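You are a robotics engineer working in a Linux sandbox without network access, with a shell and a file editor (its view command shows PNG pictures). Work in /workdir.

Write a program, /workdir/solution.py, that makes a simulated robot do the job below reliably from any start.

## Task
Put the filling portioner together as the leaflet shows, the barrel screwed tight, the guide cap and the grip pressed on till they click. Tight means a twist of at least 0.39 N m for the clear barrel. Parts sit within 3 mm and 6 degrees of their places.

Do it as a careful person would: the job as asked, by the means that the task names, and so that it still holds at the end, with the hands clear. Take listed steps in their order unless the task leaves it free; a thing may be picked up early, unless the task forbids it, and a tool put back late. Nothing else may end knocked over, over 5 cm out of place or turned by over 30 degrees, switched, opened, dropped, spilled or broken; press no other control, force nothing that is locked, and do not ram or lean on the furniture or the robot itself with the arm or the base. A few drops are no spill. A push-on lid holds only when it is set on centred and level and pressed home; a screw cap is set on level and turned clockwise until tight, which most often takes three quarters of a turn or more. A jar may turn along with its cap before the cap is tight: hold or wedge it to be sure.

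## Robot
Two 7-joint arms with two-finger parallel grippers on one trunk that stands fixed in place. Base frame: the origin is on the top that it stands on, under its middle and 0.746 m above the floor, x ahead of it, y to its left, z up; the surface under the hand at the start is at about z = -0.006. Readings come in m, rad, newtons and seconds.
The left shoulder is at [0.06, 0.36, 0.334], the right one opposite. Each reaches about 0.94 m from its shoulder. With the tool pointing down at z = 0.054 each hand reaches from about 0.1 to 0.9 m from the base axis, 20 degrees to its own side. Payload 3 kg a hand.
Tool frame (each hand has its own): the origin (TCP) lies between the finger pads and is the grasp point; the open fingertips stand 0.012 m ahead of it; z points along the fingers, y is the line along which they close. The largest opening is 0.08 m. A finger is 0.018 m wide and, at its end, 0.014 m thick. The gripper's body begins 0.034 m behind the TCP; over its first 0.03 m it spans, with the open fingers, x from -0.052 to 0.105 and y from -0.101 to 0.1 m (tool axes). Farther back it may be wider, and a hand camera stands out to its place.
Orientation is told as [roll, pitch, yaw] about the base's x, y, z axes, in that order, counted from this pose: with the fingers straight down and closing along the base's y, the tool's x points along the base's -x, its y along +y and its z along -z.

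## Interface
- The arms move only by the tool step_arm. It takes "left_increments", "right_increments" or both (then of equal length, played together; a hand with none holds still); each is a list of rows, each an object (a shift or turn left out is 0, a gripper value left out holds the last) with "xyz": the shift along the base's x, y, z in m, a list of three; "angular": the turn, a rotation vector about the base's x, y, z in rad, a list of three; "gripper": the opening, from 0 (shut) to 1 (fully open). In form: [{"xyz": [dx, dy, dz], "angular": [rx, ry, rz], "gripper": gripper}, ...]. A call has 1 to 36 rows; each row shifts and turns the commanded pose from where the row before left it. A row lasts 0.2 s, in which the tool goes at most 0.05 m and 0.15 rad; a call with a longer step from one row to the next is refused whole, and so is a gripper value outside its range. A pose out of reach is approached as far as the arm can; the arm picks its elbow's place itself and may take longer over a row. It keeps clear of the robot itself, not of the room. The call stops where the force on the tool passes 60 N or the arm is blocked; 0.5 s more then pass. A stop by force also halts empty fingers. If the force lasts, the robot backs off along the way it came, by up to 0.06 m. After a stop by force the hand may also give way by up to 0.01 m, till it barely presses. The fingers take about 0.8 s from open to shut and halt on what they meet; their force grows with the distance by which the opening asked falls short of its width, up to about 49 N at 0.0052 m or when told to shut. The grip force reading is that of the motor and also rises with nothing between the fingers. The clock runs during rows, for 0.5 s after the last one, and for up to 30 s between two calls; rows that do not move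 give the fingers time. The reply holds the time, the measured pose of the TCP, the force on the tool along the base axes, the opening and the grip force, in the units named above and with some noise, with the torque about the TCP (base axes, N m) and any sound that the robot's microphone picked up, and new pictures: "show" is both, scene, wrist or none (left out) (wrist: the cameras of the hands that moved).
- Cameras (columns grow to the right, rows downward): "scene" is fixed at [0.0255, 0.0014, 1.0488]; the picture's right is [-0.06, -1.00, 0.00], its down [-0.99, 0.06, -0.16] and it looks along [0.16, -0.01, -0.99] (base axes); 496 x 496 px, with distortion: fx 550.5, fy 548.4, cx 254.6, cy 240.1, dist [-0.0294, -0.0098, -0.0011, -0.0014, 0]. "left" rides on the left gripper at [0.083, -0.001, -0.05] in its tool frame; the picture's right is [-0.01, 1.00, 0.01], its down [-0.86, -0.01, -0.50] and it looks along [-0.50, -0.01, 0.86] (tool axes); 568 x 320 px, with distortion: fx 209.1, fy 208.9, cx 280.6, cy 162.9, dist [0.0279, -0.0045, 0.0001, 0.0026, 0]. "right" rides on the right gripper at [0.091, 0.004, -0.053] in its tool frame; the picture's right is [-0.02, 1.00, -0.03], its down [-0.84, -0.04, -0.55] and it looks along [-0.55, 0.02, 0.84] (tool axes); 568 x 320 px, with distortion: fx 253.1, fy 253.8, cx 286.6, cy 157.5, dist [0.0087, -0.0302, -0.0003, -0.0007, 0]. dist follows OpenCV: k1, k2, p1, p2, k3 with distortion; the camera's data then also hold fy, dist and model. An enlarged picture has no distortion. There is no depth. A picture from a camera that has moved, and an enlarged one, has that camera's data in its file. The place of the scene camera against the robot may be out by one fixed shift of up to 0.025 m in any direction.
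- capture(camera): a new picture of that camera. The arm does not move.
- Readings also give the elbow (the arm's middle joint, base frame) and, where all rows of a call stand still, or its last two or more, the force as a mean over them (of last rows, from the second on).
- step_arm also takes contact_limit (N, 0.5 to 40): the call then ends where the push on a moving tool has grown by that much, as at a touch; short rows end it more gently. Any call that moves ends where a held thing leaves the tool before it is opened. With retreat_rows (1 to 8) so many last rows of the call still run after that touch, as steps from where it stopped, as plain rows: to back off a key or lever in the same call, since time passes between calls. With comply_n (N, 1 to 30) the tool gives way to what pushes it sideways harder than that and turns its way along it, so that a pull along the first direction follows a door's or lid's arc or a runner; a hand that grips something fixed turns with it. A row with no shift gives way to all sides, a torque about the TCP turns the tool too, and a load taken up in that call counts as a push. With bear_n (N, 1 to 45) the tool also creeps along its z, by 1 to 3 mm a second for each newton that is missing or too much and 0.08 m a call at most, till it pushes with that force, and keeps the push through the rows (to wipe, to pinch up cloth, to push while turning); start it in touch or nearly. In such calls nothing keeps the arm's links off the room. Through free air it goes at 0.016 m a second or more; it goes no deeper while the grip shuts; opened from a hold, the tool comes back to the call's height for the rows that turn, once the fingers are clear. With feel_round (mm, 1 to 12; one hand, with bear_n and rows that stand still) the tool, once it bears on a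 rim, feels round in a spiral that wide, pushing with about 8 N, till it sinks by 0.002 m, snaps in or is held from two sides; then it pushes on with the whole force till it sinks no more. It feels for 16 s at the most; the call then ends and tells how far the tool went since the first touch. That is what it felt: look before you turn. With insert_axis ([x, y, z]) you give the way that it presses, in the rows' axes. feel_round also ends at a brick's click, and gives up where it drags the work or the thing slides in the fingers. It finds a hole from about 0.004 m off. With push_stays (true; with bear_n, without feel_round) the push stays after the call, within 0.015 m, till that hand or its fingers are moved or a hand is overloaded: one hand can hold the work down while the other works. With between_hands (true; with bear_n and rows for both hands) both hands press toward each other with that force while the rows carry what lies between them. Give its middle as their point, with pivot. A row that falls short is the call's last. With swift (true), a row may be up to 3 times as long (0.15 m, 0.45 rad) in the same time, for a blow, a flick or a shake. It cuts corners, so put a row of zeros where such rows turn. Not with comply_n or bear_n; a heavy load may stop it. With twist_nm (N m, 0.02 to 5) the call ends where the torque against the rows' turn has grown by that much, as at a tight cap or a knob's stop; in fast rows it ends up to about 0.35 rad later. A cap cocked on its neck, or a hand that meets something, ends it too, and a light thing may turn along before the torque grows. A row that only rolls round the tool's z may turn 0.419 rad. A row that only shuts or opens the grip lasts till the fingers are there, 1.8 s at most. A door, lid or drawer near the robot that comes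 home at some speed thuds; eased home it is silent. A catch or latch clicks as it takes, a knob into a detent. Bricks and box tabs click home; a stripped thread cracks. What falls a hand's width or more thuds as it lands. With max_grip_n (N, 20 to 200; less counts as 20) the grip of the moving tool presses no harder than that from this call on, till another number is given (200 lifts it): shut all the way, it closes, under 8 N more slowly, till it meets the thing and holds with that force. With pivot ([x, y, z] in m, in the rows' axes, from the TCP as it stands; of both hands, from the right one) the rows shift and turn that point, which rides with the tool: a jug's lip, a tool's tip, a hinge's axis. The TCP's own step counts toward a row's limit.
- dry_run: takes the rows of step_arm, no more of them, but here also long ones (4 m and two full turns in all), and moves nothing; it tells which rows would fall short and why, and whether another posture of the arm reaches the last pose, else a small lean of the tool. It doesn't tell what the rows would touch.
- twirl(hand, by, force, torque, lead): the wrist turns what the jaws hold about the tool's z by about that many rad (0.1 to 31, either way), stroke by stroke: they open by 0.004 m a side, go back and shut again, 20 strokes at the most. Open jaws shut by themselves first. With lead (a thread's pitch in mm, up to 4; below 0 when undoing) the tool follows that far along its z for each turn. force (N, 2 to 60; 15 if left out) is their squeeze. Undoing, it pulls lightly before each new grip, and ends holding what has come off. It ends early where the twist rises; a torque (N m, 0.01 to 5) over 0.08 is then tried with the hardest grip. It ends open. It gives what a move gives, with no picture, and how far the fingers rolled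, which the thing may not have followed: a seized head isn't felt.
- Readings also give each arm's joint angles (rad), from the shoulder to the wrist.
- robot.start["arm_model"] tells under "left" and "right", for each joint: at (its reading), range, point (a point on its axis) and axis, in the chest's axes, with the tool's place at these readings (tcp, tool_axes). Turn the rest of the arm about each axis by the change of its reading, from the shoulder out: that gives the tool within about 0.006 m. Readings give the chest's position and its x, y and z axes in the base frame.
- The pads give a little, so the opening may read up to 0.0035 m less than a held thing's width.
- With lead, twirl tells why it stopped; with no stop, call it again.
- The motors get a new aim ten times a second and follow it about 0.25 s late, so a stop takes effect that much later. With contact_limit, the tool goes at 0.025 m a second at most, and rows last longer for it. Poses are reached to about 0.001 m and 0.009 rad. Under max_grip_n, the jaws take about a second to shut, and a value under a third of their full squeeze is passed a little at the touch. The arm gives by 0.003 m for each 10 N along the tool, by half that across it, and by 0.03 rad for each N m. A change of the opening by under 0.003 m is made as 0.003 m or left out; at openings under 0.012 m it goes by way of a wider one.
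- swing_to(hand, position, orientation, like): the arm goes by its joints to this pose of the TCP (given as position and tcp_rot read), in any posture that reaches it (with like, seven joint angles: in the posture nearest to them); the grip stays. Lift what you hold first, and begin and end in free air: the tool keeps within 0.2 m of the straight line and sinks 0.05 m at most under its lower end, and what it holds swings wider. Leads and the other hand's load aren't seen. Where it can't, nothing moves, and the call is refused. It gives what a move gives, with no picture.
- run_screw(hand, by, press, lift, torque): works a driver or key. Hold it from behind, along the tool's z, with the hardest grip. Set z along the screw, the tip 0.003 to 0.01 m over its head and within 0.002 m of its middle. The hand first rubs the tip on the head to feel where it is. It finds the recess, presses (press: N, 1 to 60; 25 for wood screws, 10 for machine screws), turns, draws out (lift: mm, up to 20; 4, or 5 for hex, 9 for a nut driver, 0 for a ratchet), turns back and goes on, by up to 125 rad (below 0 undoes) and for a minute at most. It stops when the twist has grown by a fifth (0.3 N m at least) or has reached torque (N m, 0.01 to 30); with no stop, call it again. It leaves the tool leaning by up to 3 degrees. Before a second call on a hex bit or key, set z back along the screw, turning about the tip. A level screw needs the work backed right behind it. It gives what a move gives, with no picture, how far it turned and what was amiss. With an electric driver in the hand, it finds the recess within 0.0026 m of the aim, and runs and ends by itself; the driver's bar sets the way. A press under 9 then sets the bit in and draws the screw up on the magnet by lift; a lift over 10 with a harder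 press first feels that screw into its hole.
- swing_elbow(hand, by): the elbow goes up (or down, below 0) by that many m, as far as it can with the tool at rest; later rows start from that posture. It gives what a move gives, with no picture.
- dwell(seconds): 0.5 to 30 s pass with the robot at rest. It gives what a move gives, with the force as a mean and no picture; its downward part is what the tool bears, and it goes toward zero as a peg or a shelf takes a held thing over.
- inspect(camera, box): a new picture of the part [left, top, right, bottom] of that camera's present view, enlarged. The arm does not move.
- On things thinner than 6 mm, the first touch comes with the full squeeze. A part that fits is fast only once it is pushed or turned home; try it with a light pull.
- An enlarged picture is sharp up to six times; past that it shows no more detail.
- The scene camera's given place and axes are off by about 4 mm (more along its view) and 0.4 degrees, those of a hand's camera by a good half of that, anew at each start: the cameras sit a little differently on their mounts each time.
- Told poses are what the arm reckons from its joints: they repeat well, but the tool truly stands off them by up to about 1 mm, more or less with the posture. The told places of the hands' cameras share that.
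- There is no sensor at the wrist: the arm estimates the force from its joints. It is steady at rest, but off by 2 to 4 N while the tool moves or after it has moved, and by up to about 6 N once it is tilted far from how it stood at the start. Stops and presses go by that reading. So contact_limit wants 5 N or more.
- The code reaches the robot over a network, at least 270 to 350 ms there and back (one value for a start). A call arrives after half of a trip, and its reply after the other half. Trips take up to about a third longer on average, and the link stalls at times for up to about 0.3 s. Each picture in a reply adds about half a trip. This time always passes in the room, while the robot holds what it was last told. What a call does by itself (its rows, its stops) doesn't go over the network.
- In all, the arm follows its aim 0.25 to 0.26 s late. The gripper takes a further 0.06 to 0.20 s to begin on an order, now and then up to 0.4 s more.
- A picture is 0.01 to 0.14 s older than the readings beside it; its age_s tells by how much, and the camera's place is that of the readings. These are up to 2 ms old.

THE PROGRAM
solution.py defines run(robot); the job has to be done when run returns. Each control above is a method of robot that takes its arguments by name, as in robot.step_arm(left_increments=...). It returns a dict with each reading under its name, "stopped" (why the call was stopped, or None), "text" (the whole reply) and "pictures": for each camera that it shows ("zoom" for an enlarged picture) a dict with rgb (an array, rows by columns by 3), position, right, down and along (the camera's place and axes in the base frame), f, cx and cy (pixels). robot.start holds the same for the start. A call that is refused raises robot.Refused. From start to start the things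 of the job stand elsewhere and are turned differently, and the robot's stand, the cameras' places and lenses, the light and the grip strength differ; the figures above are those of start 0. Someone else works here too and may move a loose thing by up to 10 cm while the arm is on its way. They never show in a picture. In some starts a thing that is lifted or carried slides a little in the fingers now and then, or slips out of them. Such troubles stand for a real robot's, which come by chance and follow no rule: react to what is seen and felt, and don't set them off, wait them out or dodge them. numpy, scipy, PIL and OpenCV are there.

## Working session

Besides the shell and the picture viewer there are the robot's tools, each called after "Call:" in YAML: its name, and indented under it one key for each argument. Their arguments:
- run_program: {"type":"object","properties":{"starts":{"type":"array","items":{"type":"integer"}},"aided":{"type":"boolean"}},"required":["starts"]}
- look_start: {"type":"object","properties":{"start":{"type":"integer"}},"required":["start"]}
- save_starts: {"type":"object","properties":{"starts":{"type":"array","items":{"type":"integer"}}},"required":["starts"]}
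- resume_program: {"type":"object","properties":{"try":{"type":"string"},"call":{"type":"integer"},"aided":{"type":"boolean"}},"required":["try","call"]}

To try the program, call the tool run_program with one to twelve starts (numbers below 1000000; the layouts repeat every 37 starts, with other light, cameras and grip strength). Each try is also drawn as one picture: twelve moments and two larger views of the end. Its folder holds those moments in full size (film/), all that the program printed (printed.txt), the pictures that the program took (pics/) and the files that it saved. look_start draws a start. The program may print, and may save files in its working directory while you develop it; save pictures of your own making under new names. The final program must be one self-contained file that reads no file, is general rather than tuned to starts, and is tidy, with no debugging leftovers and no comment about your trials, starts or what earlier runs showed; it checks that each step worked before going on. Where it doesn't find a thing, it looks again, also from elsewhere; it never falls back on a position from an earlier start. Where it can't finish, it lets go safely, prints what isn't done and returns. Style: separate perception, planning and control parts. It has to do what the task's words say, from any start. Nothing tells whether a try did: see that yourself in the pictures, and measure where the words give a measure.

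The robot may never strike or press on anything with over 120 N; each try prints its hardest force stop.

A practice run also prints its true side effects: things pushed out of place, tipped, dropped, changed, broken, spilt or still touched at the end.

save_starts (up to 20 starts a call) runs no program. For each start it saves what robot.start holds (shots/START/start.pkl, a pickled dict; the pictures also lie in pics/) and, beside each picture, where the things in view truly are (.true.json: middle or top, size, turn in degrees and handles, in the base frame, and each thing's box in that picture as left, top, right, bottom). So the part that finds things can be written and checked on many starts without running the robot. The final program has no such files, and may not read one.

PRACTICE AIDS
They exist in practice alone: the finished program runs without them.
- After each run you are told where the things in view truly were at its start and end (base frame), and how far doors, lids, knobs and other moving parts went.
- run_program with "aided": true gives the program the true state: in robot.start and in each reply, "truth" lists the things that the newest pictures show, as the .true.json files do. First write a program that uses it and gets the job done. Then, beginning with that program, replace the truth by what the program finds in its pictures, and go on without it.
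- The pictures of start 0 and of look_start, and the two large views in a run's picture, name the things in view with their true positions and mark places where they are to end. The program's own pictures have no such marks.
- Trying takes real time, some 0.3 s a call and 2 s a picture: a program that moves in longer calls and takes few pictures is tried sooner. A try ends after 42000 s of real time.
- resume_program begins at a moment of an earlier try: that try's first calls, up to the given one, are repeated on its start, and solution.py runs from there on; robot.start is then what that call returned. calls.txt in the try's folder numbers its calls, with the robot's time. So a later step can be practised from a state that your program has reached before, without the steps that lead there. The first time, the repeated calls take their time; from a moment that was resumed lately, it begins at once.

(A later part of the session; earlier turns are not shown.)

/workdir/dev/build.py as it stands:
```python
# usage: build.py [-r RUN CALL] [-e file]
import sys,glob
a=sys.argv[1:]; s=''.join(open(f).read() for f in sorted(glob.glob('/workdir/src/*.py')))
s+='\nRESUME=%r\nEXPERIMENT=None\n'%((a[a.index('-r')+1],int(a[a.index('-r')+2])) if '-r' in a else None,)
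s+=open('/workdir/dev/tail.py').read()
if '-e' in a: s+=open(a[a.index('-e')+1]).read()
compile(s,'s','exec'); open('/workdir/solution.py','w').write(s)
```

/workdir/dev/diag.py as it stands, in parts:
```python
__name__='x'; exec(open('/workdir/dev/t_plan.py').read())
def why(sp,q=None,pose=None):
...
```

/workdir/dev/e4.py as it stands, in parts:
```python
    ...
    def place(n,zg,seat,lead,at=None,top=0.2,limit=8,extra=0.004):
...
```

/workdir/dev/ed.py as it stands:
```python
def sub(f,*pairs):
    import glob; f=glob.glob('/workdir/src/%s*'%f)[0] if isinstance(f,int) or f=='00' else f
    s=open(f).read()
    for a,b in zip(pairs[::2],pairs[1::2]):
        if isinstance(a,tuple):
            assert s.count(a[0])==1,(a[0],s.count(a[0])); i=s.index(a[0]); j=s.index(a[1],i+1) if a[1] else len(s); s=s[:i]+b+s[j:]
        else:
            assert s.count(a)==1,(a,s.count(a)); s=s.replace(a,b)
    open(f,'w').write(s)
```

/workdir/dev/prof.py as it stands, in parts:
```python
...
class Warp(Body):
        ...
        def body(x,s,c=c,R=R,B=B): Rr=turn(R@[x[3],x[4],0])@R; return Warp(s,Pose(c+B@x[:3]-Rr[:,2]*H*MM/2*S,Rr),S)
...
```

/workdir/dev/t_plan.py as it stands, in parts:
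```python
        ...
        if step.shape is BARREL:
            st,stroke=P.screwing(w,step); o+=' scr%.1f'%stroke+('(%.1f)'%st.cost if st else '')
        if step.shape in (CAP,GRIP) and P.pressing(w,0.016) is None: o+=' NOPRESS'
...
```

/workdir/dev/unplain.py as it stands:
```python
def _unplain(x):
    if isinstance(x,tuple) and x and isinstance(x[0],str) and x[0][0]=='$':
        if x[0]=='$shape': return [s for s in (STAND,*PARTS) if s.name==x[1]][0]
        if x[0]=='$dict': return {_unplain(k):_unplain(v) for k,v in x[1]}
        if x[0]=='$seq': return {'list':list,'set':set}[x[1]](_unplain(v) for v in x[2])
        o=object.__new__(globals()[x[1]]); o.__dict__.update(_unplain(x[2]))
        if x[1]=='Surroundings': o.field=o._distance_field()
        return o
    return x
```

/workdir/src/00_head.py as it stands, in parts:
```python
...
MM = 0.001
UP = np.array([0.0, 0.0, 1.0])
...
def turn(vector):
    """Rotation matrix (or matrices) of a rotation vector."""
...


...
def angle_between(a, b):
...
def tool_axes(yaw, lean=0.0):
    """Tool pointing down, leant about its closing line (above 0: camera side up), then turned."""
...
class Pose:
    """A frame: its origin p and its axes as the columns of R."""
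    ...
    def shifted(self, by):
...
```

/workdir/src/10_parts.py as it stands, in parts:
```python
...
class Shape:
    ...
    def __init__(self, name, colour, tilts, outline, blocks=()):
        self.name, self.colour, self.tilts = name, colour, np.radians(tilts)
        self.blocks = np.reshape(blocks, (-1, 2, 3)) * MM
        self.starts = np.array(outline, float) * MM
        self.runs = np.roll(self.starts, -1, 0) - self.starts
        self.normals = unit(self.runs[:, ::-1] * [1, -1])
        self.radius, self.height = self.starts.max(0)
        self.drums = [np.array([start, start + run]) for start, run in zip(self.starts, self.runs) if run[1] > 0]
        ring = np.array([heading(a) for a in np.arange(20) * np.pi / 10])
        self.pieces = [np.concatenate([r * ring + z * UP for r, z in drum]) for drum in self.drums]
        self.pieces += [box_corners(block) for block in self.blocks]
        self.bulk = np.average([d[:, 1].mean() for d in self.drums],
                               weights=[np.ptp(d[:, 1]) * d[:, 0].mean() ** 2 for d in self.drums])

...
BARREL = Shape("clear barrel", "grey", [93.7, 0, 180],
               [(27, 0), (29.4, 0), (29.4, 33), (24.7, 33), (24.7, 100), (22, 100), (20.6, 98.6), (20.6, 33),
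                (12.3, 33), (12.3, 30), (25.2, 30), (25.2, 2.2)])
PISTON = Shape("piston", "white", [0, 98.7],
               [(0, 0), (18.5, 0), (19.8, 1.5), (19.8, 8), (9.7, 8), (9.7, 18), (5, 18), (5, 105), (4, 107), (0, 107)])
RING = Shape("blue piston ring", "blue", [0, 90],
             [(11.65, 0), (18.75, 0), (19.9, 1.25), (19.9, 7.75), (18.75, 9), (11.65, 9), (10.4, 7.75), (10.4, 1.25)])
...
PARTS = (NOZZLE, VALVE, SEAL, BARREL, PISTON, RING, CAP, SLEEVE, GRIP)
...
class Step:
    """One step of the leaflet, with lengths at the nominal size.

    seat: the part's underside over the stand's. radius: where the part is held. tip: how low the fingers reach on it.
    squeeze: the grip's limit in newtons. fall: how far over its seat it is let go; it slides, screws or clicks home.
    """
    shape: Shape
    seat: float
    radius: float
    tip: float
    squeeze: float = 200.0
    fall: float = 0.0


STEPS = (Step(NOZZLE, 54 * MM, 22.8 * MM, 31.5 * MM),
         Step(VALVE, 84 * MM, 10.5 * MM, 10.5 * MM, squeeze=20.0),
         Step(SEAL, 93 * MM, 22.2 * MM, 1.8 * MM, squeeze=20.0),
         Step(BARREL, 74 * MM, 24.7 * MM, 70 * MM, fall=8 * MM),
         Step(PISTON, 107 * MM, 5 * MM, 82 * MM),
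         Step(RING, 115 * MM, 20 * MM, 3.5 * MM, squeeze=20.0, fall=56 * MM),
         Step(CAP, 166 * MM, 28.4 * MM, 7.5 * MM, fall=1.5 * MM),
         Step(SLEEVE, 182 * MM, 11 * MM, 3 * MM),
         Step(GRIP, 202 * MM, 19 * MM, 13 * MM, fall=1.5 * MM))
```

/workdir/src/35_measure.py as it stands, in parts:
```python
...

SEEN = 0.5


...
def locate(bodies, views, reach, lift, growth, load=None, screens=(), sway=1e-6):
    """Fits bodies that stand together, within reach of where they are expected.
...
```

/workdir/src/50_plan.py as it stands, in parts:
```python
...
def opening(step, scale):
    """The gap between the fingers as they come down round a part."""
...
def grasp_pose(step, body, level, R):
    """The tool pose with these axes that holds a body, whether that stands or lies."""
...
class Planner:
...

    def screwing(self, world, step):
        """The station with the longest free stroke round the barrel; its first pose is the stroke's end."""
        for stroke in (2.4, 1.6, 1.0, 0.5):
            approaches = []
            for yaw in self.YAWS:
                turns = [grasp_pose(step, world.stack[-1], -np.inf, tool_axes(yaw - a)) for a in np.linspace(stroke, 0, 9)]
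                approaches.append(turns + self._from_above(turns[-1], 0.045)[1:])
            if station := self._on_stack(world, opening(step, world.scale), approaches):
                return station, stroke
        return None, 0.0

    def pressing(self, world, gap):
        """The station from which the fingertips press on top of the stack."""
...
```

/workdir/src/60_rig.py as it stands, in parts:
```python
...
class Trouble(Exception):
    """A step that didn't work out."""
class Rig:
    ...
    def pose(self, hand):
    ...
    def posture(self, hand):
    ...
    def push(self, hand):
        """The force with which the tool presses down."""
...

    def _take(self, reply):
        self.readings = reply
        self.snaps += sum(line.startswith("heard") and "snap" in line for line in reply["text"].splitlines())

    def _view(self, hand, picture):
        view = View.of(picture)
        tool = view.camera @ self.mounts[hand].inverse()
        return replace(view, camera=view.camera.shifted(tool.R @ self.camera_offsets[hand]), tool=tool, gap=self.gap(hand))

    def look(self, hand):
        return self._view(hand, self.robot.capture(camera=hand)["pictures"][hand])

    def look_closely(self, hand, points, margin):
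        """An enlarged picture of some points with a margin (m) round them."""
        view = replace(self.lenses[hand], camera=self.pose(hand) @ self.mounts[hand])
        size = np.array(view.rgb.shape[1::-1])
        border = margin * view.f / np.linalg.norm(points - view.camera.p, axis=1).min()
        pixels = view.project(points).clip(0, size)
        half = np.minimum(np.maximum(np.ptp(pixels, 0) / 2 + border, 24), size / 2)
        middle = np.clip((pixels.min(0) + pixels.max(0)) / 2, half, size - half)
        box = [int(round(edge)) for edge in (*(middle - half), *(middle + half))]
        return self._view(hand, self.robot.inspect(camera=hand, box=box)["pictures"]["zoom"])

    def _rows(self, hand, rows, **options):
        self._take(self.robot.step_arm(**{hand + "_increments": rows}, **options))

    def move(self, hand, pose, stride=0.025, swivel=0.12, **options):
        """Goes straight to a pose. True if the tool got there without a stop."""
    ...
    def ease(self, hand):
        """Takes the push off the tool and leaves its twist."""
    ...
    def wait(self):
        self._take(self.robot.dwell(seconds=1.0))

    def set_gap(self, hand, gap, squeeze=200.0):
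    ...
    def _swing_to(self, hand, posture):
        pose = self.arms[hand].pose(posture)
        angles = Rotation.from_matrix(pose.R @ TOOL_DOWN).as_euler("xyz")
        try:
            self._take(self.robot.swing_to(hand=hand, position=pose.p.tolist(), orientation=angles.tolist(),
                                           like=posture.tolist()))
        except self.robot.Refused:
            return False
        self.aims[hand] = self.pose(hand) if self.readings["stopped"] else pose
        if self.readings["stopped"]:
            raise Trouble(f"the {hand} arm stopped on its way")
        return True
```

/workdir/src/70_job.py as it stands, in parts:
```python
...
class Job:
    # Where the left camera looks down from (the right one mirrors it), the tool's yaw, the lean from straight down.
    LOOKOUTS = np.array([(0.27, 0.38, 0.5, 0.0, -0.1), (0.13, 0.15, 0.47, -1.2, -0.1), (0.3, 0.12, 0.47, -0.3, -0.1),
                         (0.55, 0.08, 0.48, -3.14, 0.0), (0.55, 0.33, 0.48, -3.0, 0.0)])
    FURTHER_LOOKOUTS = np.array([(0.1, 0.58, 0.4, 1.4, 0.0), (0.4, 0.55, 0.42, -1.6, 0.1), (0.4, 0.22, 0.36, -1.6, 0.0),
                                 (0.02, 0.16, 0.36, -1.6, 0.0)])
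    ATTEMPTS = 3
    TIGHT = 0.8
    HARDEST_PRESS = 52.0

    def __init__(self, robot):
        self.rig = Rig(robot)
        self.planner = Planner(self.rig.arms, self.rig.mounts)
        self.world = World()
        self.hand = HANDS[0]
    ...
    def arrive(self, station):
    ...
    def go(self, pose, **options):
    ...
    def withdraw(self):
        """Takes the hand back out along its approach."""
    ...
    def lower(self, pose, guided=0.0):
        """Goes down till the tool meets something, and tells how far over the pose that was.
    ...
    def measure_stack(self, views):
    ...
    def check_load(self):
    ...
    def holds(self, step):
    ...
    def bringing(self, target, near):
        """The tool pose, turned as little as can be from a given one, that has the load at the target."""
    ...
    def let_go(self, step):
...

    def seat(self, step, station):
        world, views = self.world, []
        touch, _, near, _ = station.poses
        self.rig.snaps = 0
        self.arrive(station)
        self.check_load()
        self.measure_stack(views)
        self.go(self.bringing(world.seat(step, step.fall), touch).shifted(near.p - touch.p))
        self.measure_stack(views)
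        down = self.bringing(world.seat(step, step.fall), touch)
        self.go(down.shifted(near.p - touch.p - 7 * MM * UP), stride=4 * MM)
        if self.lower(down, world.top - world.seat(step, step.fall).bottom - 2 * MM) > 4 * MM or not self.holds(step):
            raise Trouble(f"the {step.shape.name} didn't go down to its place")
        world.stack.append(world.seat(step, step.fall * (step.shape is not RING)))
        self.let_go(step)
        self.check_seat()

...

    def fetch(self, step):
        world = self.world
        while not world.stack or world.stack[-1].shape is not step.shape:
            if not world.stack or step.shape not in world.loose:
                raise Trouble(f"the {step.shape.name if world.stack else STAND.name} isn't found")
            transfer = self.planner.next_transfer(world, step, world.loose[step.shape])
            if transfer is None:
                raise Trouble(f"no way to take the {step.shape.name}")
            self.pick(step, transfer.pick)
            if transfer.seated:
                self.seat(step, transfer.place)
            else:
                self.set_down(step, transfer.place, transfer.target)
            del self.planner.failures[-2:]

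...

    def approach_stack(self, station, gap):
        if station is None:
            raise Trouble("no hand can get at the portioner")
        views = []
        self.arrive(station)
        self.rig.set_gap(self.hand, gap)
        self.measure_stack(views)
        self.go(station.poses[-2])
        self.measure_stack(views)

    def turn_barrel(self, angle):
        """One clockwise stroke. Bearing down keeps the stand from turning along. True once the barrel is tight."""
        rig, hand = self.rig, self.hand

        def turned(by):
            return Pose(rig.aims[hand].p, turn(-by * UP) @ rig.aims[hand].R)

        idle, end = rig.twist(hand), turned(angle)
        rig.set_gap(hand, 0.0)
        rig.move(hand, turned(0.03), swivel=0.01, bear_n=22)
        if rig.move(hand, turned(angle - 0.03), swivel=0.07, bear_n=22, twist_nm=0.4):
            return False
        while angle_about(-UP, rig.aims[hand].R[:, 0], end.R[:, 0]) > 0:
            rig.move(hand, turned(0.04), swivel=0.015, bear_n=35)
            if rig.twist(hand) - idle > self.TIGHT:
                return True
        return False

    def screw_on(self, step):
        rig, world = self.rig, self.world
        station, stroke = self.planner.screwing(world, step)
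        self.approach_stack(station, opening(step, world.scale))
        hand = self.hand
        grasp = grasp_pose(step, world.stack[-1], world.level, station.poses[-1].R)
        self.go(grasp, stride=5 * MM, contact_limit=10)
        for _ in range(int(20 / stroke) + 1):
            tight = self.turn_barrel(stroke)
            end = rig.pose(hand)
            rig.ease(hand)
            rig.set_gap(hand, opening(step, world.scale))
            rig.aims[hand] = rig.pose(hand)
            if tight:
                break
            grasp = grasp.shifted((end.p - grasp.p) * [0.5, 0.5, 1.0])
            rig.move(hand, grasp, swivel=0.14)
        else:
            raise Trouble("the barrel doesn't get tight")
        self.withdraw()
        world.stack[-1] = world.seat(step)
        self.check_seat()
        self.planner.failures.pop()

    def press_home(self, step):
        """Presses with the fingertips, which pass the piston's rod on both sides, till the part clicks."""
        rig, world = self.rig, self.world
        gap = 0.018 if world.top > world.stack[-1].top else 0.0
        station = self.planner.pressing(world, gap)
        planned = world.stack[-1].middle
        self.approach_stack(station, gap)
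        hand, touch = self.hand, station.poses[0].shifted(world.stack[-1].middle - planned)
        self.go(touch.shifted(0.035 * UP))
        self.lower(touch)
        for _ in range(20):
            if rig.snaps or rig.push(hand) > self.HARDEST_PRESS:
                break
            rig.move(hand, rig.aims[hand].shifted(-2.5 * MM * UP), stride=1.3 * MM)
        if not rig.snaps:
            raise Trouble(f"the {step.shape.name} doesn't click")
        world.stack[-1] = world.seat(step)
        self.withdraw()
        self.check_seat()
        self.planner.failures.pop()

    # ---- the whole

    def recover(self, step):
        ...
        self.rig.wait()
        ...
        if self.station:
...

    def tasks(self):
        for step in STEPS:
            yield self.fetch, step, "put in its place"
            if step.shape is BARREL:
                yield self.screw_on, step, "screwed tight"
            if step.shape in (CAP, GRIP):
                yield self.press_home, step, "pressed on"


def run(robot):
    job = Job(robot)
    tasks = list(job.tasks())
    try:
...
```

```bash
cd /workdir && grep -h LOWER runs/023*/log.txt | awk '{printf "%s ",$3}'; echo; python3 - <<'E'
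exec(open('dev/ed.py').read())
sub(70,("    def seat(self, step, station):","    def fetch"),'''    def insert(self, step, station):
        """Lowers the load onto the stack and tells how far short it stays."""
        world, views = self.world, []
        touch, _, near, _ = station.poses
        for closer, stride in ((0.0, 0.025), (7 * MM, 4 * MM)):
            self.check_load()
            self.measure_stack(views)
            target = world.seat(step, step.fall)
            down = self.bringing(target, touch)
            self.go(down.shifted(near.p - touch.p - closer * UP), stride=stride)
        guided = max(world.top - target.bottom - 4 * MM, 4 * MM)
        short = self.lower(down, guided)
        if short > guided:
            raise Trouble(f"the {step.shape.name} didn't go down to its place")
        return short

    def seat(self, step, station):
        """Puts the load on the stack. If it slips out on the way, it may still have fallen into its place."""
        self.rig.snaps = 0
        self.arrive(station)
        try:
            short, support = self.insert(step, station), SEEN
        except Trouble:
            self.rig.wait()
            if self.holds(step):
                raise
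            short, support = 0.0, WELL_SEEN
        self.world.stack.append(self.world.seat(step, step.fall + short * (short > 2.5 * MM)))
        self.let_go(step)
        if step.shape is RING:
            self.world.stack[-1] = self.world.seat(step)
        self.check_seat(support)

    def check_seat(self, support=SEEN):
        """True if the newest part of the stack sits straight and low enough. One that isn't there counts as lost."""
        *under, body = self.world.stack
        view = self.rig.look_closely(self.hand, body.points, 12 * MM)
        screens = [screen for screen in under[-2:] if screen.shape is not BARREL]
        (found,), fit = locate([body], [view], 6 * MM, 3 * MM, 1e-6, screens=screens, sway=0.1)
        if fit.support < support or found.top < body.top - 4.5 * MM:
            self.world.stack.pop()
            raise Trouble(f"the {body.shape.name} isn't seen on the portioner")
        return found.top < body.top + 5 * MM and angle_between(found.axis, UP) < 0.07

''',
("    def approach_stack","    def turn_barrel"),'''    def approach_stack(self, station, gap):
        if station is None:
            raise Trouble("no hand can get at the portioner")
        views = []
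        self.arrive(station)
        self.rig.set_gap(self.hand, gap)
        self.measure_stack(views)
        self.go(station.poses[-2])
        self.measure_stack(views)

    def leave_stack(self, step):
        self.withdraw()
        self.world.stack[-1] = self.world.seat(step)
        if not self.check_seat():
            raise Trouble(f"the {step.shape.name} doesn't sit right")
        self.planner.failures.pop()

    def reach_round(self, step):
        """Brings the open fingers round a part of the stack. Gives that pose and how far the hand can turn from it."""
        world = self.world
        station, stroke = self.planner.twisting(world, step)
        self.approach_stack(station, opening(step, world.scale))
        grasp = grasp_pose(step, world.on_stack(step.shape), world.level, station.poses[-1].R)
        self.go(grasp, stride=5 * MM, contact_limit=10)
        return grasp, stroke

''',
("    def screw_on","    # ---- the whole"),'''    def screw_on(self, step):
        grasp, stroke = self.reach_round(step)
        rig, hand = self.rig, self.hand
        for _ in range(int(20 / stroke) + 1):
            tight = self.turn_barrel(stroke)
            end = rig.pose(hand)
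            rig.ease(hand)
            rig.set_gap(hand, opening(step, self.world.scale))
            rig.aims[hand] = rig.pose(hand)
            if tight:
                return self.leave_stack(step)
            grasp = grasp.shifted((end.p - grasp.p) * [0.5, 0.5, 1.0])
            rig.move(hand, grasp, swivel=0.14)
        raise Trouble("the barrel doesn't get tight")

    def settle_ring(self, step):
        """Twists the piston to and fro, so that the ring doesn't stay caught on its hub."""
        rod = STEPS[PARTS.index(PISTON)]
        grasp, stroke = self.reach_round(rod)
        self.rig.set_gap(self.hand, 0.0, 20.0)
        for angle in (min(stroke, 1.2), 0.0):
            self.rig.move(self.hand, Pose(grasp.p, turn(-angle * UP) @ grasp.R), swivel=0.14)
        self.rig.set_gap(self.hand, opening(rod, self.world.scale))
        self.leave_stack(step)

    def press_home(self, step):
        """Presses a part that has to click, or that sticks, with the fingertips on both sides of its bore."""
        rig, world = self.rig, self.world
        if world.stack[-1].top < world.seat(step).top + MM:
            return
        gap = 3 * step.shape.bore * world.scale
        station = self.planner.pressing(world, gap)
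        planned = world.stack[-1].middle
        self.approach_stack(station, gap)
        hand, home = self.hand, station.poses[0].shifted(world.seat(step).middle - planned)
        self.go(station.poses[0].shifted(world.stack[-1].middle - planned + 0.035 * UP))
        self.lower(home.shifted(step.fall * UP))
        for _ in range(40):
            if rig.snaps if step.clicks else rig.pose(hand).p[2] < home.p[2] + 2.5 * MM:
                break
            if rig.push(hand) > self.HARDEST_PRESS:
                break
            rig.move(hand, rig.aims[hand].shifted(-2.5 * MM * UP), stride=1.3 * MM)
        if step.clicks and not rig.snaps:
            raise Trouble(f"the {step.shape.name} doesn't click")
        self.leave_stack(step)

''',
("    def tasks","def run"),'''    def tasks(self):
        for step in STEPS:
            yield self.fetch, step, "put in its place"
            if step.shape is BARREL:
                yield self.screw_on, step, "screwed tight"
            elif step.shape is RING:
                yield self.settle_ring, step, "settled on the piston"
            else:
                yield self.press_home, step, "pressed home"


''',"ATTEMPTS = 3","ATTEMPTS = 4")
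sub(10,"self.radius, self.height = self.starts.max(0)","self.bore, self.radius, self.height = self.starts[:, 0].min(), *self.starts.max(0)",
"    fall: float = 0.0\n","    fall: float = 0.0\n    clicks: bool = False\n","7.5 * MM, fall=1.5 * MM","7.5 * MM, fall=1.5 * MM, clicks=True","13 * MM, fall=1.5 * MM","13 * MM, fall=1.5 * MM, clicks=True")
sub(35,"SEEN = 0.5\n","SEEN, WELL_SEEN = 0.5, 0.72\n")
sub(38,"    def seat(self","    def on_stack(self, shape):\n        return self.stack[1 + PARTS.index(shape)]\n\n    def seat(self")
sub(50,"def screwing","def twisting","free stroke round the barrel","free stroke round a part of the stack","grasp_pose(step, world.stack[-1], -np.inf, tool_axes(yaw - a))","grasp_pose(step, body, world.level, tool_axes(yaw - a))","        for stroke in (2.4","        body = world.on_stack(step.shape)\n        for stroke in (2.4")
sub(60,("    def _take","    def _view"),'''    def _listen(self, reply):
        self.snaps += sum(line.startswith("heard") and "snap" in line for line in reply["text"].splitlines())
        return reply

''','self.robot.capture(camera=hand)["pictures"]','self._listen(self.robot.capture(camera=hand))["pictures"]','self.robot.inspect(camera=hand, box=box)["pictures"]','self._listen(self.robot.inspect(camera=hand, box=box))["pictures"]',
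'self._take(self.robot.step_arm','self.readings = self._listen(self.robot.step_arm','self._take(self.robot.dwell','self.readings = self._listen(self.robot.dwell',
'''self._take(self.robot.swing_to(hand=hand, position=pose.p.tolist(), orientation=angles.tolist(),
                                           like=posture.tolist()))''','''self.readings = self._listen(self.robot.swing_to(
                hand=hand, position=pose.p.tolist(), orientation=angles.tolist(), like=posture.tolist()))''')
sub('dev/t_plan.py','P.screwing','P.twisting')
E
python3 dev/build.py; grep -n "basket" dev/tail.py | cut -c1-80
```

```text
0.8 2.0 0.1 -1.0 -1.7 1.2 1.3 0.9 -0.2 17.2 -1.7 25.7 -1.1 0.9 -2.0 -0.1 -1.3 0.3 1.2 0.2 0.5 -1.5 -0.5 2.4 2.4 15.2 0.7 2.3 0.8 0.6 -3.3 -0.2 0.3 0.7 -0.9 -1.7 -1.8 -0.9 1.2 0.0 1.5 -0.4 -0.4 -1.1 -0.8 0.9 0.0 0.6 -0.5 -2.4 2.5 0.7 3.7 1.3 -0.2 27.4 -1.1 23.8 -1.5 0.0 -1.3 -1.9 0.9 -0.6 -0.9 -1.2 0.2 2.6 0.0 0.8 -0.6 0.2 -1.2 -2.4 
58:            if o and 'basket' not in t['name'] and abs(o['centre'][2]-t['cent
```

Call:
run_program:
  starts: [22,23,25,26,27,28,29,30,33,34,36,15]
  aided: true

```text
start 22: the program ran to its end; ended at 181 s after 97 calls; force stops 0; side effects: barrel seal is still touched; picture: runs/027_start22/film.png
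truly, at the start (base frame, m): portioner stand middle [0.319, -0.072, 0.034], turned -94.0 degrees; steel nozzle middle [0.344, 0.034, 0.012], turned 2.0 degrees; red valve middle [0.435, -0.116, 0.001], turned -75.0 degrees; white seal ring middle [0.19, -0.102, -0.003], turned -55.0 degrees; piston middle [0.318, -0.323, 0.046], turned 123.0 degrees; blue piston ring middle [0.22, -0.187, -0.004], turned -79.0 degrees; brass portion sleeve middle [0.091, 0.194, 0.001], turned -141.0 degrees; clear barrel middle [0.357, 0.227, 0.02], turned 116.0 degrees; black guide cap middle [0.409, -0.41, 0.0], turned 34.0 degrees; red piston grip middle [0.114, -0.157, 0.008], turned 158.0 degrees; portioner leaflet middle [0.587, 0.013, 0.122], turned -84.0 degrees; small bamboo basket middle [0.333, -0.61, 0.019], turned -21.0 degrees; drying block middle [0.268, 0.131, 0.009], turned -87.0 degrees; small bamboo basket middle [0.515, -0.791, 0.019], turned -33.0 degrees
truly, at the end (base frame, m): portioner stand middle [0.319, -0.072, 0.034], turned -94.0 degrees; steel nozzle middle [0.308, -0.071, 0.066], turned 30.0 degrees; red valve middle [0.309, -0.07, 0.086], turned -15.0 degrees; white seal ring middle [0.308, -0.071, 0.175], turned -100.0 degrees; piston middle [0.318, -0.323, 0.046], turned 123.0 degrees; blue piston ring middle [0.22, -0.187, -0.004], turned -79.0 degrees; brass portion sleeve middle [0.091, 0.194, 0.001], turned -141.0 degrees; clear barrel middle [0.357, 0.227, 0.02], turned 116.0 degrees; black guide cap middle [0.409, -0.41, 0.0], turned 34.0 degrees; red piston grip middle [0.114, -0.157, 0.008], turned 158.0 degrees; drying block middle [0.268, 0.131, 0.009], turned -87.0 degrees; portioner leaflet middle [0.587, 0.013, 0.122], turned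 -84.0 degrees
T 91 the white seal ring didn't go down to its place
T 94 no place to put the white seal ring down
T 95 no place to put the white seal ring down
T 96 no place to put the white seal ring down
T 97 no place to put the white seal ring down
Stopped: no place to put the white seal ring down. Not done: white seal ring put in its place; white seal ring pressed home; clear barrel put in its place; clear barrel screwed tight; piston put in its place; piston pressed home; blue piston ring put in its place; blue piston ring settled on the piston; black guide cap put in its place; black guide cap pressed home; brass portion sleeve put in its place; brass portion sleeve pressed home; red piston grip put in its place; red piston grip pressed home

start 23: the program ran to its end; ended at 761 s after 406 calls; force stops 4, the hardest at 62 N; side effects: none; picture: runs/027_start23/film.png
truly, at the start (base frame, m): portioner stand middle [0.25, -0.042, 0.036], turned 93.0 degrees; steel nozzle middle [0.337, -0.371, 0.012], turned -157.0 degrees; red valve middle [0.287, 0.07, 0.001], turned -39.0 degrees; white seal ring middle [0.264, 0.267, -0.003], turned 31.0 degrees; piston middle [0.046, -0.178, 0.048], turned -108.0 degrees; blue piston ring middle [0.429, -0.039, -0.004], turned 112.0 degrees; brass portion sleeve middle [0.35, -0.279, 0.001], turned 72.0 degrees; clear barrel middle [0.124, 0.184, 0.021], turned -3.0 degrees; black guide cap middle [0.255, -0.214, 0.0], turned -167.0 degrees; red piston grip middle [0.359, 0.091, 0.009], turned 65.0 degrees; portioner leaflet middle [0.57, -0.074, 0.125], turned -90.0 degrees; small bamboo basket middle [0.283, -0.617, 0.017], turned -86.0 degrees; small bamboo basket middle [0.462,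 -0.717, 0.017], turned -115.0 degrees
truly, at the end (base frame, m): portioner stand middle [0.251, -0.042, 0.036], turned 93.0 degrees; blue piston ring middle [0.261, -0.041, 0.118], turned -7.0 degrees; brass portion sleeve middle [0.261, -0.04, 0.193], turned 11.0 degrees; clear barrel middle [0.261, -0.041, 0.123], turned -47.0 degrees; black guide cap middle [0.261, -0.041, 0.176], turned 148.0 degrees; red piston grip middle [0.261, -0.041, 0.222], turned -130.0 degrees; drying block middle [0.259, 0.139, 0.01], turned -134.0 degrees; portioner leaflet middle [0.57, -0.074, 0.125], turned -90.0 degrees
T 371 the red piston grip isn't seen where it should be

start 25: the program ran to its end; ended at 295 s after 150 calls; force stops 0; side effects: none; picture: runs/027_start25/film.png
truly, at the start (base frame, m): portioner stand middle [0.232, 0.039, 0.041], turned 88.0 degrees; steel nozzle middle [0.347, 0.284, 0.017], turned 149.0 degrees; red valve middle [0.454, 0.326, 0.006], turned 75.0 degrees; white seal ring middle [0.3, 0.467, 0.002], turned 176.0 degrees; piston middle [0.519, -0.232, 0.053], turned -3.0 degrees; blue piston ring middle [0.214, -0.312, 0.001], turned 14.0 degrees; brass portion sleeve middle [0.472, -0.006, 0.006], turned 104.0 degrees; clear barrel middle [0.423, 0.091, 0.026], turned 98.0 degrees; black guide cap middle [0.363, -0.052, 0.005], turned 175.0 degrees; red piston grip middle [0.276, -0.125, 0.013], turned 90.0 degrees; portioner leaflet middle [0.609, 0.115, 0.134], turned -85.0 degrees; drying block middle [0.254, 0.296, 0.015], turned -85.0 degrees
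truly, at the end (base frame, m): portioner stand middle [0.232, 0.039, 0.041], turned 88.0 degrees; steel nozzle middle [0.243, 0.039, 0.074], turned 29.0 degrees; red valve middle [0.484, 0.384, 0.006], turned 53.0 degrees; white seal ring middle [0.3, 0.467, 0.002], turned 176.0 degrees; piston middle [0.519, -0.232, 0.053], turned -3.0 degrees; blue piston ring middle [0.214, -0.312, 0.001], turned 14.0 degrees; brass portion sleeve middle [0.472, -0.006, 0.006], turned 104.0 degrees; clear barrel middle [0.423, 0.091, 0.026], turned 98.0 degrees; black guide cap middle [0.363, -0.052, 0.005], turned 175.0 degrees; red piston grip middle [0.276, -0.125, 0.013], turned 90.0 degrees; drying block middle [0.254, 0.296, 0.015], turned -85.0 degrees; portioner leaflet middle [0.609, 0.115, 0.134], turned -85.0 degrees
T 58 the red valve isn't seen where it should be
T 88 the red valve isn't seen where it should be
T 117 the red valve isn't seen where it should be
T 147 the red valve isn't seen where it should be
Stopped: the red valve isn't seen where it should be. Not done: red valve put in its place; red valve pressed home; white seal ring put in its place; white seal ring pressed home; clear barrel put in its place; clear barrel screwed tight; piston put in its place; piston pressed home; blue piston ring put in its place; blue piston ring settled on the piston; black guide cap put in its place; black guide cap pressed home; brass portion sleeve put in its place; brass portion sleeve pressed home; red piston grip put in its place; red piston grip pressed home

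start 26: the program ran to its end; ended at 215 s after 102 calls; force stops 0; side effects: none; picture: runs/027_start26/film.png
truly, at the start (base frame, m): portioner stand middle [0.236, -0.052, 0.042], turned -100.0 degrees; steel nozzle middle [0.155, -0.472, 0.018], turned 153.0 degrees; red valve middle [0.34, 0.227, 0.007], turned -152.0 degrees; white seal ring middle [0.331, 0.324, 0.002], turned 24.0 degrees; piston middle [0.363, -0.022, 0.054], turned 95.0 degrees; blue piston ring middle [0.436, -0.443, 0.002], turned 51.0 degrees; brass portion sleeve middle [0.221, -0.241, 0.007], turned -158.0 degrees; clear barrel middle [0.453, 0.236, 0.027], turned 8.0 degrees; black guide cap middle [0.358, -0.202, 0.006], turned -152.0 degrees; red piston grip middle [0.386, 0.15, 0.014], turned -69.0 degrees; portioner leaflet middle [0.589, -0.106, 0.138], turned -96.0 degrees; drying block middle [0.239, 0.145, 0.015], turned -53.0 degrees
truly, at the end (base frame, m): portioner stand middle [0.236, -0.052, 0.042], turned -100.0 degrees; steel nozzle middle [0.155, -0.472, 0.018], turned 153.0 degrees; red valve middle [0.34, 0.227, 0.007], turned -152.0 degrees; white seal ring middle [0.331, 0.324, 0.002], turned 24.0 degrees; piston middle [0.363, -0.022, 0.054], turned 95.0 degrees; blue piston ring middle [0.436, -0.443, 0.002], turned 51.0 degrees; brass portion sleeve middle [0.221, -0.241, 0.007], turned -158.0 degrees; clear barrel middle [0.453, 0.236, 0.027], turned 8.0 degrees; black guide cap middle [0.358, -0.202, 0.006], turned -152.0 degrees; red piston grip middle [0.386, 0.15, 0.014], turned -69.0 degrees
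T 35 no way to take the steel nozzle
T 57 no way to take the steel nozzle
T 79 no way to take the steel nozzle
T 101 no way to take the steel nozzle
Stopped: no way to take the steel nozzle. Not done: steel nozzle put in its place; steel nozzle pressed home; red valve put in its place; red valve pressed home; white seal ring put in its place; white seal ring pressed home; clear barrel put in its place; clear barrel screwed tight; piston put in its place; piston pressed home; blue piston ring put in its place; blue piston ring settled on the piston; black guide cap put in its place; black guide cap pressed home; brass portion sleeve put in its place; brass portion sleeve pressed home; red piston grip put in its place; red piston grip pressed home

start 27: the program ran to its end; ended at 716 s after 376 calls; force stops 0; side effects: none; picture: runs/027_start27/film.png
truly, at the start (base frame, m): portioner stand middle [0.198, -0.176, 0.032], turned 102.0 degrees; red valve middle [0.439, -0.152, 0.0], turned -108.0 degrees; white seal ring middle [0.533, 0.258, -0.004], turned 60.0 degrees; piston middle [0.14, 0.097, 0.043], turned -155.0 degrees; blue piston ring middle [0.08, 0.059, -0.005], turned 58.0 degrees; brass portion sleeve middle [0.319, -0.218, 0.0], turned -141.0 degrees; clear barrel middle [0.227, -0.022, 0.018], turned 148.0 degrees; black guide cap middle [0.385, -0.012, -0.001], turned -113.0 degrees; red piston grip middle [0.329, -0.155, 0.007], turned -109.0 degrees; portioner leaflet middle [0.579, -0.151, 0.126], turned -87.0 degrees; drying block middle [0.289, 0.168, 0.008], turned -60.0 degrees
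truly, at the end (base frame, m): portioner stand middle [0.198, -0.176, 0.032], turned 103.0 degrees; piston middle [0.207, -0.174, 0.147], turned 10.0 degrees; blue piston ring middle [0.207, -0.174, 0.107], turned 74.0 degrees; brass portion sleeve middle [0.207, -0.174, 0.177], turned 8.0 degrees; clear barrel middle [0.207, -0.174, 0.111], turned 15.0 degrees; black guide cap middle [0.207, -0.174, 0.16], turned -173.0 degrees; red piston grip middle [0.207, -0.174, 0.203], turned -64.0 degrees; portioner leaflet middle [0.579, -0.151, 0.126], turned -87.0 degrees
T 140 the white seal ring isn't seen where it should be

start 28: the program ran to its end; ended at 327 s after 157 calls; force stops 0; side effects: none; picture: runs/027_start28/film.png
truly, at the start (base frame, m): portioner stand middle [0.377, 0.249, 0.03], turned 147.0 degrees; steel nozzle middle [0.298, 0.433, 0.009], turned -61.0 degrees; red valve middle [0.24, 0.336, 0.0], turned -73.0 degrees; white seal ring middle [0.538, 0.581, -0.004], turned 24.0 degrees; piston middle [0.16, -0.043, 0.041], turned -135.0 degrees; brass portion sleeve middle [0.415, -0.057, 0.0], turned -32.0 degrees; clear barrel middle [0.395, 0.46, 0.017], turned -41.0 degrees; black guide cap middle [0.383, 0.1, -0.001], turned -67.0 degrees; red piston grip middle [0.15, 0.183, 0.006], turned -83.0 degrees; portioner leaflet middle [0.591, 0.276, 0.129], turned -83.0 degrees; drying block middle [0.236, 0.476, 0.007], turned -98.0 degrees
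truly, at the end (base frame, m): portioner stand middle [0.377, 0.249, 0.03], turned 147.0 degrees; steel nozzle middle [0.382, 0.257, 0.06], turned -61.0 degrees; red valve middle [0.254, 0.34, 0.001], turned -52.0 degrees; white seal ring middle [0.538, 0.581, -0.004], turned 24.0 degrees; piston middle [0.16, -0.043, 0.041], turned -135.0 degrees; blue piston ring middle [0.041, -0.155, -0.005], turned -48.0 degrees; brass portion sleeve middle [0.415, -0.057, 0.0], turned -32.0 degrees; clear barrel middle [0.395, 0.46, 0.017], turned -41.0 degrees; black guide cap middle [0.383, 0.1, -0.001], turned -67.0 degrees; red piston grip middle [0.15, 0.183, 0.006], turned -83.0 degrees; drying block middle [0.236, 0.476, 0.007], turned -98.0 degrees; portioner leaflet middle [0.591, 0.276, 0.129], turned -83.0 degrees
T 62 the right hand was held up
T 92 the red valve isn't seen where it should be
T 123 the red valve isn't seen where it should be
T 154 the red valve isn't seen where it should be
Stopped: the red valve isn't seen where it should be. Not done: red valve put in its place; red valve pressed home; white seal ring put in its place; white seal ring pressed home; clear barrel put in its place; clear barrel screwed tight; piston put in its place; piston pressed home; blue piston ring put in its place; blue piston ring settled on the piston; black guide cap put in its place; black guide cap pressed home; brass portion sleeve put in its place; brass portion sleeve pressed home; red piston grip put in its place; red piston grip pressed home

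start 29: the program ran to its end; ended at 279 s after 131 calls; force stops 0; side effects: none; picture: runs/027_start29/film.png
truly, at the start (base frame, m): portioner stand middle [0.201, 0.093, 0.037], turned -84.0 degrees; steel nozzle middle [0.221, 0.321, 0.014], turned -179.0 degrees; red valve middle [0.242, -0.098, 0.002], turned -116.0 degrees; white seal ring middle [0.401, -0.098, -0.002], turned -123.0 degrees; piston middle [0.357, -0.174, 0.05], turned -40.0 degrees; blue piston ring middle [0.545, -0.247, -0.002], turned -147.0 degrees; brass portion sleeve middle [0.419, 0.011, 0.002], turned -161.0 degrees; clear barrel middle [0.325, 0.231, 0.023], turned 88.0 degrees; black guide cap middle [0.357, -0.276, 0.001], turned 152.0 degrees; red piston grip middle [0.54, -0.118, 0.01], turned 156.0 degrees; portioner leaflet middle [0.613, 0.177, 0.12], turned -92.0 degrees; drying block middle [0.385, 0.287, 0.011], turned -70.0 degrees; small bamboo basket middle [0.317, -0.494, 0.019], turned -65.0 degrees; small bamboo basket middle [0.567, -0.585, 0.019], turned -63.0 degrees
truly, at the end (base frame, m): portioner stand middle [0.201, 0.093, 0.037], turned -84.0 degrees; steel nozzle middle [0.216, 0.408, 0.009], turned -179.0 degrees; white seal ring middle [0.401, -0.098, -0.002], turned -123.0 degrees; piston middle [0.357, -0.174, 0.05], turned -40.0 degrees; blue piston ring middle [0.545, -0.247, -0.002], turned -147.0 degrees; brass portion sleeve middle [0.419, 0.011, 0.002], turned -161.0 degrees; clear barrel middle [0.325, 0.231, 0.023], turned 88.0 degrees; black guide cap middle [0.357, -0.276, 0.001], turned 152.0 degrees; red piston grip middle [0.54, -0.118, 0.01], turned 156.0 degrees; drying block middle [0.385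, 0.287, 0.011], turned -70.0 degrees; portioner leaflet middle [0.613, 0.177, 0.12], turned -92.0 degrees
T 35 the steel nozzle isn't seen where it should be
T 66 the steel nozzle isn't seen where it should be
T 97 the steel nozzle isn't seen where it should be
T 128 the steel nozzle isn't seen where it should be
Stopped: the steel nozzle isn't seen where it should be. Not done: steel nozzle put in its place; steel nozzle pressed home; red valve put in its place; red valve pressed home; white seal ring put in its place; white seal ring pressed home; clear barrel put in its place; clear barrel screwed tight; piston put in its place; piston pressed home; blue piston ring put in its place; blue piston ring settled on the piston; black guide cap put in its place; black guide cap pressed home; brass portion sleeve put in its place; brass portion sleeve pressed home; red piston grip put in its place; red piston grip pressed home

start 30: the program ran to its end; ended at 611 s after 301 calls; force stops 0; side effects: none; picture: runs/027_start30/film.png
truly, at the start (base frame, m): portioner stand middle [0.305, -0.091, 0.035], turned -3.0 degrees; steel nozzle middle [0.287, 0.05, 0.011], turned -168.0 degrees; red valve middle [0.178, 0.126, 0.0], turned -21.0 degrees; white seal ring middle [0.164, 0.041, -0.004], turned -55.0 degrees; piston middle [0.11, -0.174, 0.047], turned -20.0 degrees; blue piston ring middle [0.221, -0.408, -0.004], turned -160.0 degrees; brass portion sleeve middle [0.405, -0.065, 0.0], turned -162.0 degrees; clear barrel middle [0.436, 0.152, 0.02], turned -33.0 degrees; black guide cap middle [0.449, -0.178, -0.001], turned -14.0 degrees; red piston grip middle [0.426, -0.396, 0.008], turned 133.0 degrees; portioner leaflet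 middle [0.603, -0.126, 0.123], turned -97.0 degrees
truly, at the end (base frame, m): portioner stand middle [0.306, -0.093, 0.035], turned -6.0 degrees; red valve middle [0.305, -0.103, 0.088], turned -54.0 degrees; white seal ring middle [0.305, -0.103, 0.093], turned -119.0 degrees; piston middle [0.209, -0.249, 0.004], turned 33.0 degrees; blue piston ring middle [0.221, -0.408, -0.004], turned -160.0 degrees; brass portion sleeve middle [0.405, -0.065, 0.0], turned -162.0 degrees; clear barrel middle [0.305, -0.103, 0.121], turned -119.0 degrees; black guide cap middle [0.449, -0.178, -0.001], turned -14.0 degrees; red piston grip middle [0.426, -0.396, 0.008], turned 133.0 degrees; portioner leaflet middle [0.603, -0.126, 0.123], turned -97.0 degrees
T 38 the steel nozzle isn't seen where it should be
T 232 the left arm stopped on its way
T 256 no way to take the piston
T 278 no way to take the piston
T 300 no way to take the piston
Stopped: no way to take the piston. Not done: piston put in its place; piston pressed home; blue piston ring put in its place; blue piston ring settled on the piston; black guide cap put in its place; black guide cap pressed home; brass portion sleeve put in its place; brass portion sleeve pressed home; red piston grip put in its place; red piston grip pressed home

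start 33: the program ran to its end; ended at 332 s after 177 calls; force stops 0; side effects: none; picture: runs/027_start33/film.png
truly, at the start (base frame, m): portioner stand middle [0.346, -0.072, 0.041], turned -75.0 degrees; steel nozzle middle [0.376, -0.194, 0.019], turned 164.0 degrees; red valve middle [0.369, 0.035, 0.009], turned 132.0 degrees; white seal ring middle [0.503, 0.238, 0.005], turned -2.0 degrees; piston middle [0.231, -0.174, 0.053], turned -46.0 degrees; blue piston ring middle [0.248, -0.431, 0.004], turned 69.0 degrees; brass portion sleeve middle [0.445, -0.192, 0.009], turned 6.0 degrees; clear barrel middle [0.394, 0.184, 0.028], turned -132.0 degrees; black guide cap middle [0.433, -0.335, 0.008], turned -11.0 degrees; red piston grip middle [0.147, 0.022, 0.016], turned 17.0 degrees; portioner leaflet middle [0.597, -0.062, 0.135], turned -95.0 degrees
truly, at the end (base frame, m): portioner stand middle [0.346, -0.072, 0.041], turned -75.0 degrees; steel nozzle middle [0.337, -0.074, 0.073], turned -31.0 degrees; red valve middle [0.337, -0.073, 0.092], turned 162.0 degrees; white seal ring middle [0.337, -0.074, 0.097], turned 134.0 degrees; piston middle [0.231, -0.174, 0.053], turned -46.0 degrees; blue piston ring middle [0.248, -0.431, 0.004], turned 69.0 degrees; brass portion sleeve middle [0.445, -0.192, 0.009], turned 6.0 degrees; clear barrel middle [0.384, 0.189, 0.028], turned 150.0 degrees; black guide cap middle [0.433, -0.335, 0.008], turned -11.0 degrees; red piston grip middle [0.147, 0.022, 0.016], turned 17.0 degrees
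T 107 the right hand was held up
T 132 no way to take the clear barrel
T 154 no way to take the clear barrel
T 176 no way to take the clear barrel
Stopped: no way to take the clear barrel. Not done: clear barrel put in its place; clear barrel screwed tight; piston put in its place; piston pressed home; blue piston ring put in its place; blue piston ring settled on the piston; black guide cap put in its place; black guide cap pressed home; brass portion sleeve put in its place; brass portion sleeve pressed home; red piston grip put in its place; red piston grip pressed home

start 34: the program ran to its end; ended at 583 s after 322 calls; force stops 0; side effects: none; picture: runs/027_start34/film.png
truly, at the start (base frame, m): portioner stand middle [0.243, -0.081, 0.041], turned -83.0 degrees; steel nozzle middle [0.378, 0.008, 0.017], turned -43.0 degrees; red valve middle [0.367, -0.449, 0.006], turned 45.0 degrees; white seal ring middle [0.525, 0.14, 0.001], turned 104.0 degrees; piston middle [0.319, -0.233, 0.054], turned -138.0 degrees; blue piston ring middle [0.21, -0.298, 0.001], turned 171.0 degrees; brass portion sleeve middle [0.396, -0.07, 0.006], turned 56.0 degrees; clear barrel middle [0.294, 0.256, 0.026], turned 167.0 degrees; black guide cap middle [0.188, -0.219, 0.005], turned 176.0 degrees; red piston grip middle [0.333, -0.333, 0.013], turned 92.0 degrees; portioner leaflet middle [0.58, -0.187, 0.131], turned -95.0 degrees; drying block middle [0.304, 0.109, 0.071], turned 69.0 degrees; small bamboo basket middle [0.262, -0.701, 0.023], turned -78.0 degrees
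truly, at the end (base frame, m): portioner stand middle [0.243, -0.081, 0.041], turned -83.0 degrees; steel nozzle middle [0.232, -0.083, 0.075], turned -118.0 degrees; white seal ring middle [0.232, -0.083, 0.101], turned 74.0 degrees; piston middle [0.232, -0.083, 0.169], turned -109.0 degrees; blue piston ring middle [0.233, -0.082, 0.125], turned 144.0 degrees; brass portion sleeve middle [0.232, -0.083, 0.202], turned 132.0 degrees; clear barrel middle [0.233, -0.083, 0.13], turned 47.0 degrees; black guide cap middle [0.233, -0.083, 0.184], turned 178.0 degrees; red piston grip middle [0.232, -0.083, 0.231], turned 91.0 degrees; drying block middle [0.304, 0.109, 0.071], turned 69.0 degrees

start 36: the program ran to its end; ended at 179 s after 97 calls; force stops 0; side effects: barrel seal is still touched; picture: runs/027_start36/film.png
truly, at the start (base frame, m): portioner stand middle [0.273, 0.117, 0.036], turned -83.0 degrees; steel nozzle middle [0.43, 0.42, 0.015], turned 114.0 degrees; red valve middle [0.386, 0.274, 0.005], turned 179.0 degrees; white seal ring middle [0.448, -0.026, 0.001], turned 157.0 degrees; piston middle [0.319, -0.226, 0.047], turned -153.0 degrees; blue piston ring middle [0.052, -0.093, 0.001], turned 16.0 degrees; brass portion sleeve middle [0.254, -0.321, 0.005], turned -161.0 degrees; clear barrel middle [0.349, -0.029, 0.023], turned 10.0 degrees; black guide cap middle [0.446, -0.169, 0.004], turned -96.0 degrees; red piston grip middle [0.15, -0.119, 0.011], turned 37.0 degrees; portioner leaflet middle [0.624, 0.058, 0.128], turned -97.0 degrees; small bamboo basket middle [0.43, -0.609, 0.02], turned -101.0 degrees; small bamboo basket middle [0.311, -0.457, 0.02], turned -61.0 degrees
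truly, at the end (base frame, m): portioner stand middle [0.273, 0.117, 0.036], turned -83.0 degrees; steel nozzle middle [0.264, 0.115, 0.066], turned 54.0 degrees; red valve middle [0.264, 0.115, 0.084], turned 103.0 degrees; white seal ring middle [0.264, 0.115, 0.173], turned -83.0 degrees; piston middle [0.319, -0.226, 0.047], turned -153.0 degrees; blue piston ring middle [0.052, -0.093, 0.001], turned 16.0 degrees; brass portion sleeve middle [0.254, -0.321, 0.005], turned -161.0 degrees; clear barrel middle [0.349, -0.029, 0.023], turned 10.0 degrees; black guide cap middle [0.446, -0.169, 0.004], turned -96.0 degrees; red piston grip middle [0.15, -0.119, 0.011], turned 37.0 degrees; drying block middle [0.315, 0.292, 0.012], turned -108.0 degrees; portioner leaflet middle [0.624, 0.058, 0.128], turned -97.0 degrees
T 91 the white seal ring didn't go down to its place
T 94 no place to put the white seal ring down
T 95 no place to put the white seal ring down
T 96 no place to put the white seal ring down
T 97 no place to put the white seal ring down
Stopped: no place to put the white seal ring down. Not done: white seal ring put in its place; white seal ring pressed home; clear barrel put in its place; clear barrel screwed tight; piston put in its place; piston pressed home; blue piston ring put in its place; blue piston ring settled on the piston; black guide cap put in its place; black guide cap pressed home; brass portion sleeve put in its place; brass portion sleeve pressed home; red piston grip put in its place; red piston grip pressed home

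start 15: the program ran to its end; ended at 553 s after 309 calls; force stops 0; side effects: none; picture: runs/027_start15/film.png
truly, at the start (base frame, m): portioner stand middle [0.338, -0.121, 0.041], turned 59.0 degrees; steel nozzle middle [0.439, -0.445, 0.018], turned -159.0 degrees; red valve middle [0.213, -0.229, 0.007], turned 7.0 degrees; white seal ring middle [0.466, 0.05, 0.003], turned -82.0 degrees; blue piston ring middle [0.295, -0.287, 0.003], turned -105.0 degrees; brass portion sleeve middle [0.245, -0.059, 0.007], turned -34.0 degrees; clear barrel middle [0.44, 0.218, 0.027], turned -84.0 degrees; black guide cap middle [0.313, -0.354, 0.006], turned -83.0 degrees; portioner leaflet middle [0.62, -0.112, 0.139], turned -93.0 degrees; small bamboo basket middle [0.324, -0.678, 0.025], turned -69.0 degrees; drying block middle [0.331, 0.113, 0.015], turned -114.0 degrees; small bamboo basket middle [0.497, -0.787, 0.025], turned -49.0 degrees
truly, at the end (base frame, m): portioner stand middle [0.34, -0.122, 0.041], turned 57.0 degrees; white seal ring middle [0.348, -0.128, 0.096], turned -160.0 degrees; piston middle [0.349, -0.128, 0.159], turned 150.0 degrees; blue piston ring middle [0.349, -0.128, 0.118], turned -89.0 degrees; brass portion sleeve middle [0.349, -0.128, 0.19], turned -34.0 degrees; clear barrel middle [0.349, -0.127, 0.122], turned 38.0 degrees; black guide cap middle [0.349, -0.127, 0.173], turned -52.0 degrees; red piston grip middle [0.349, -0.128, 0.216], turned 58.0 degrees; portioner leaflet middle [0.62, -0.112, 0.139], turned -93.0 degrees; drying block middle [0.331, 0.113, 0.015], turned -114.0 degrees
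```

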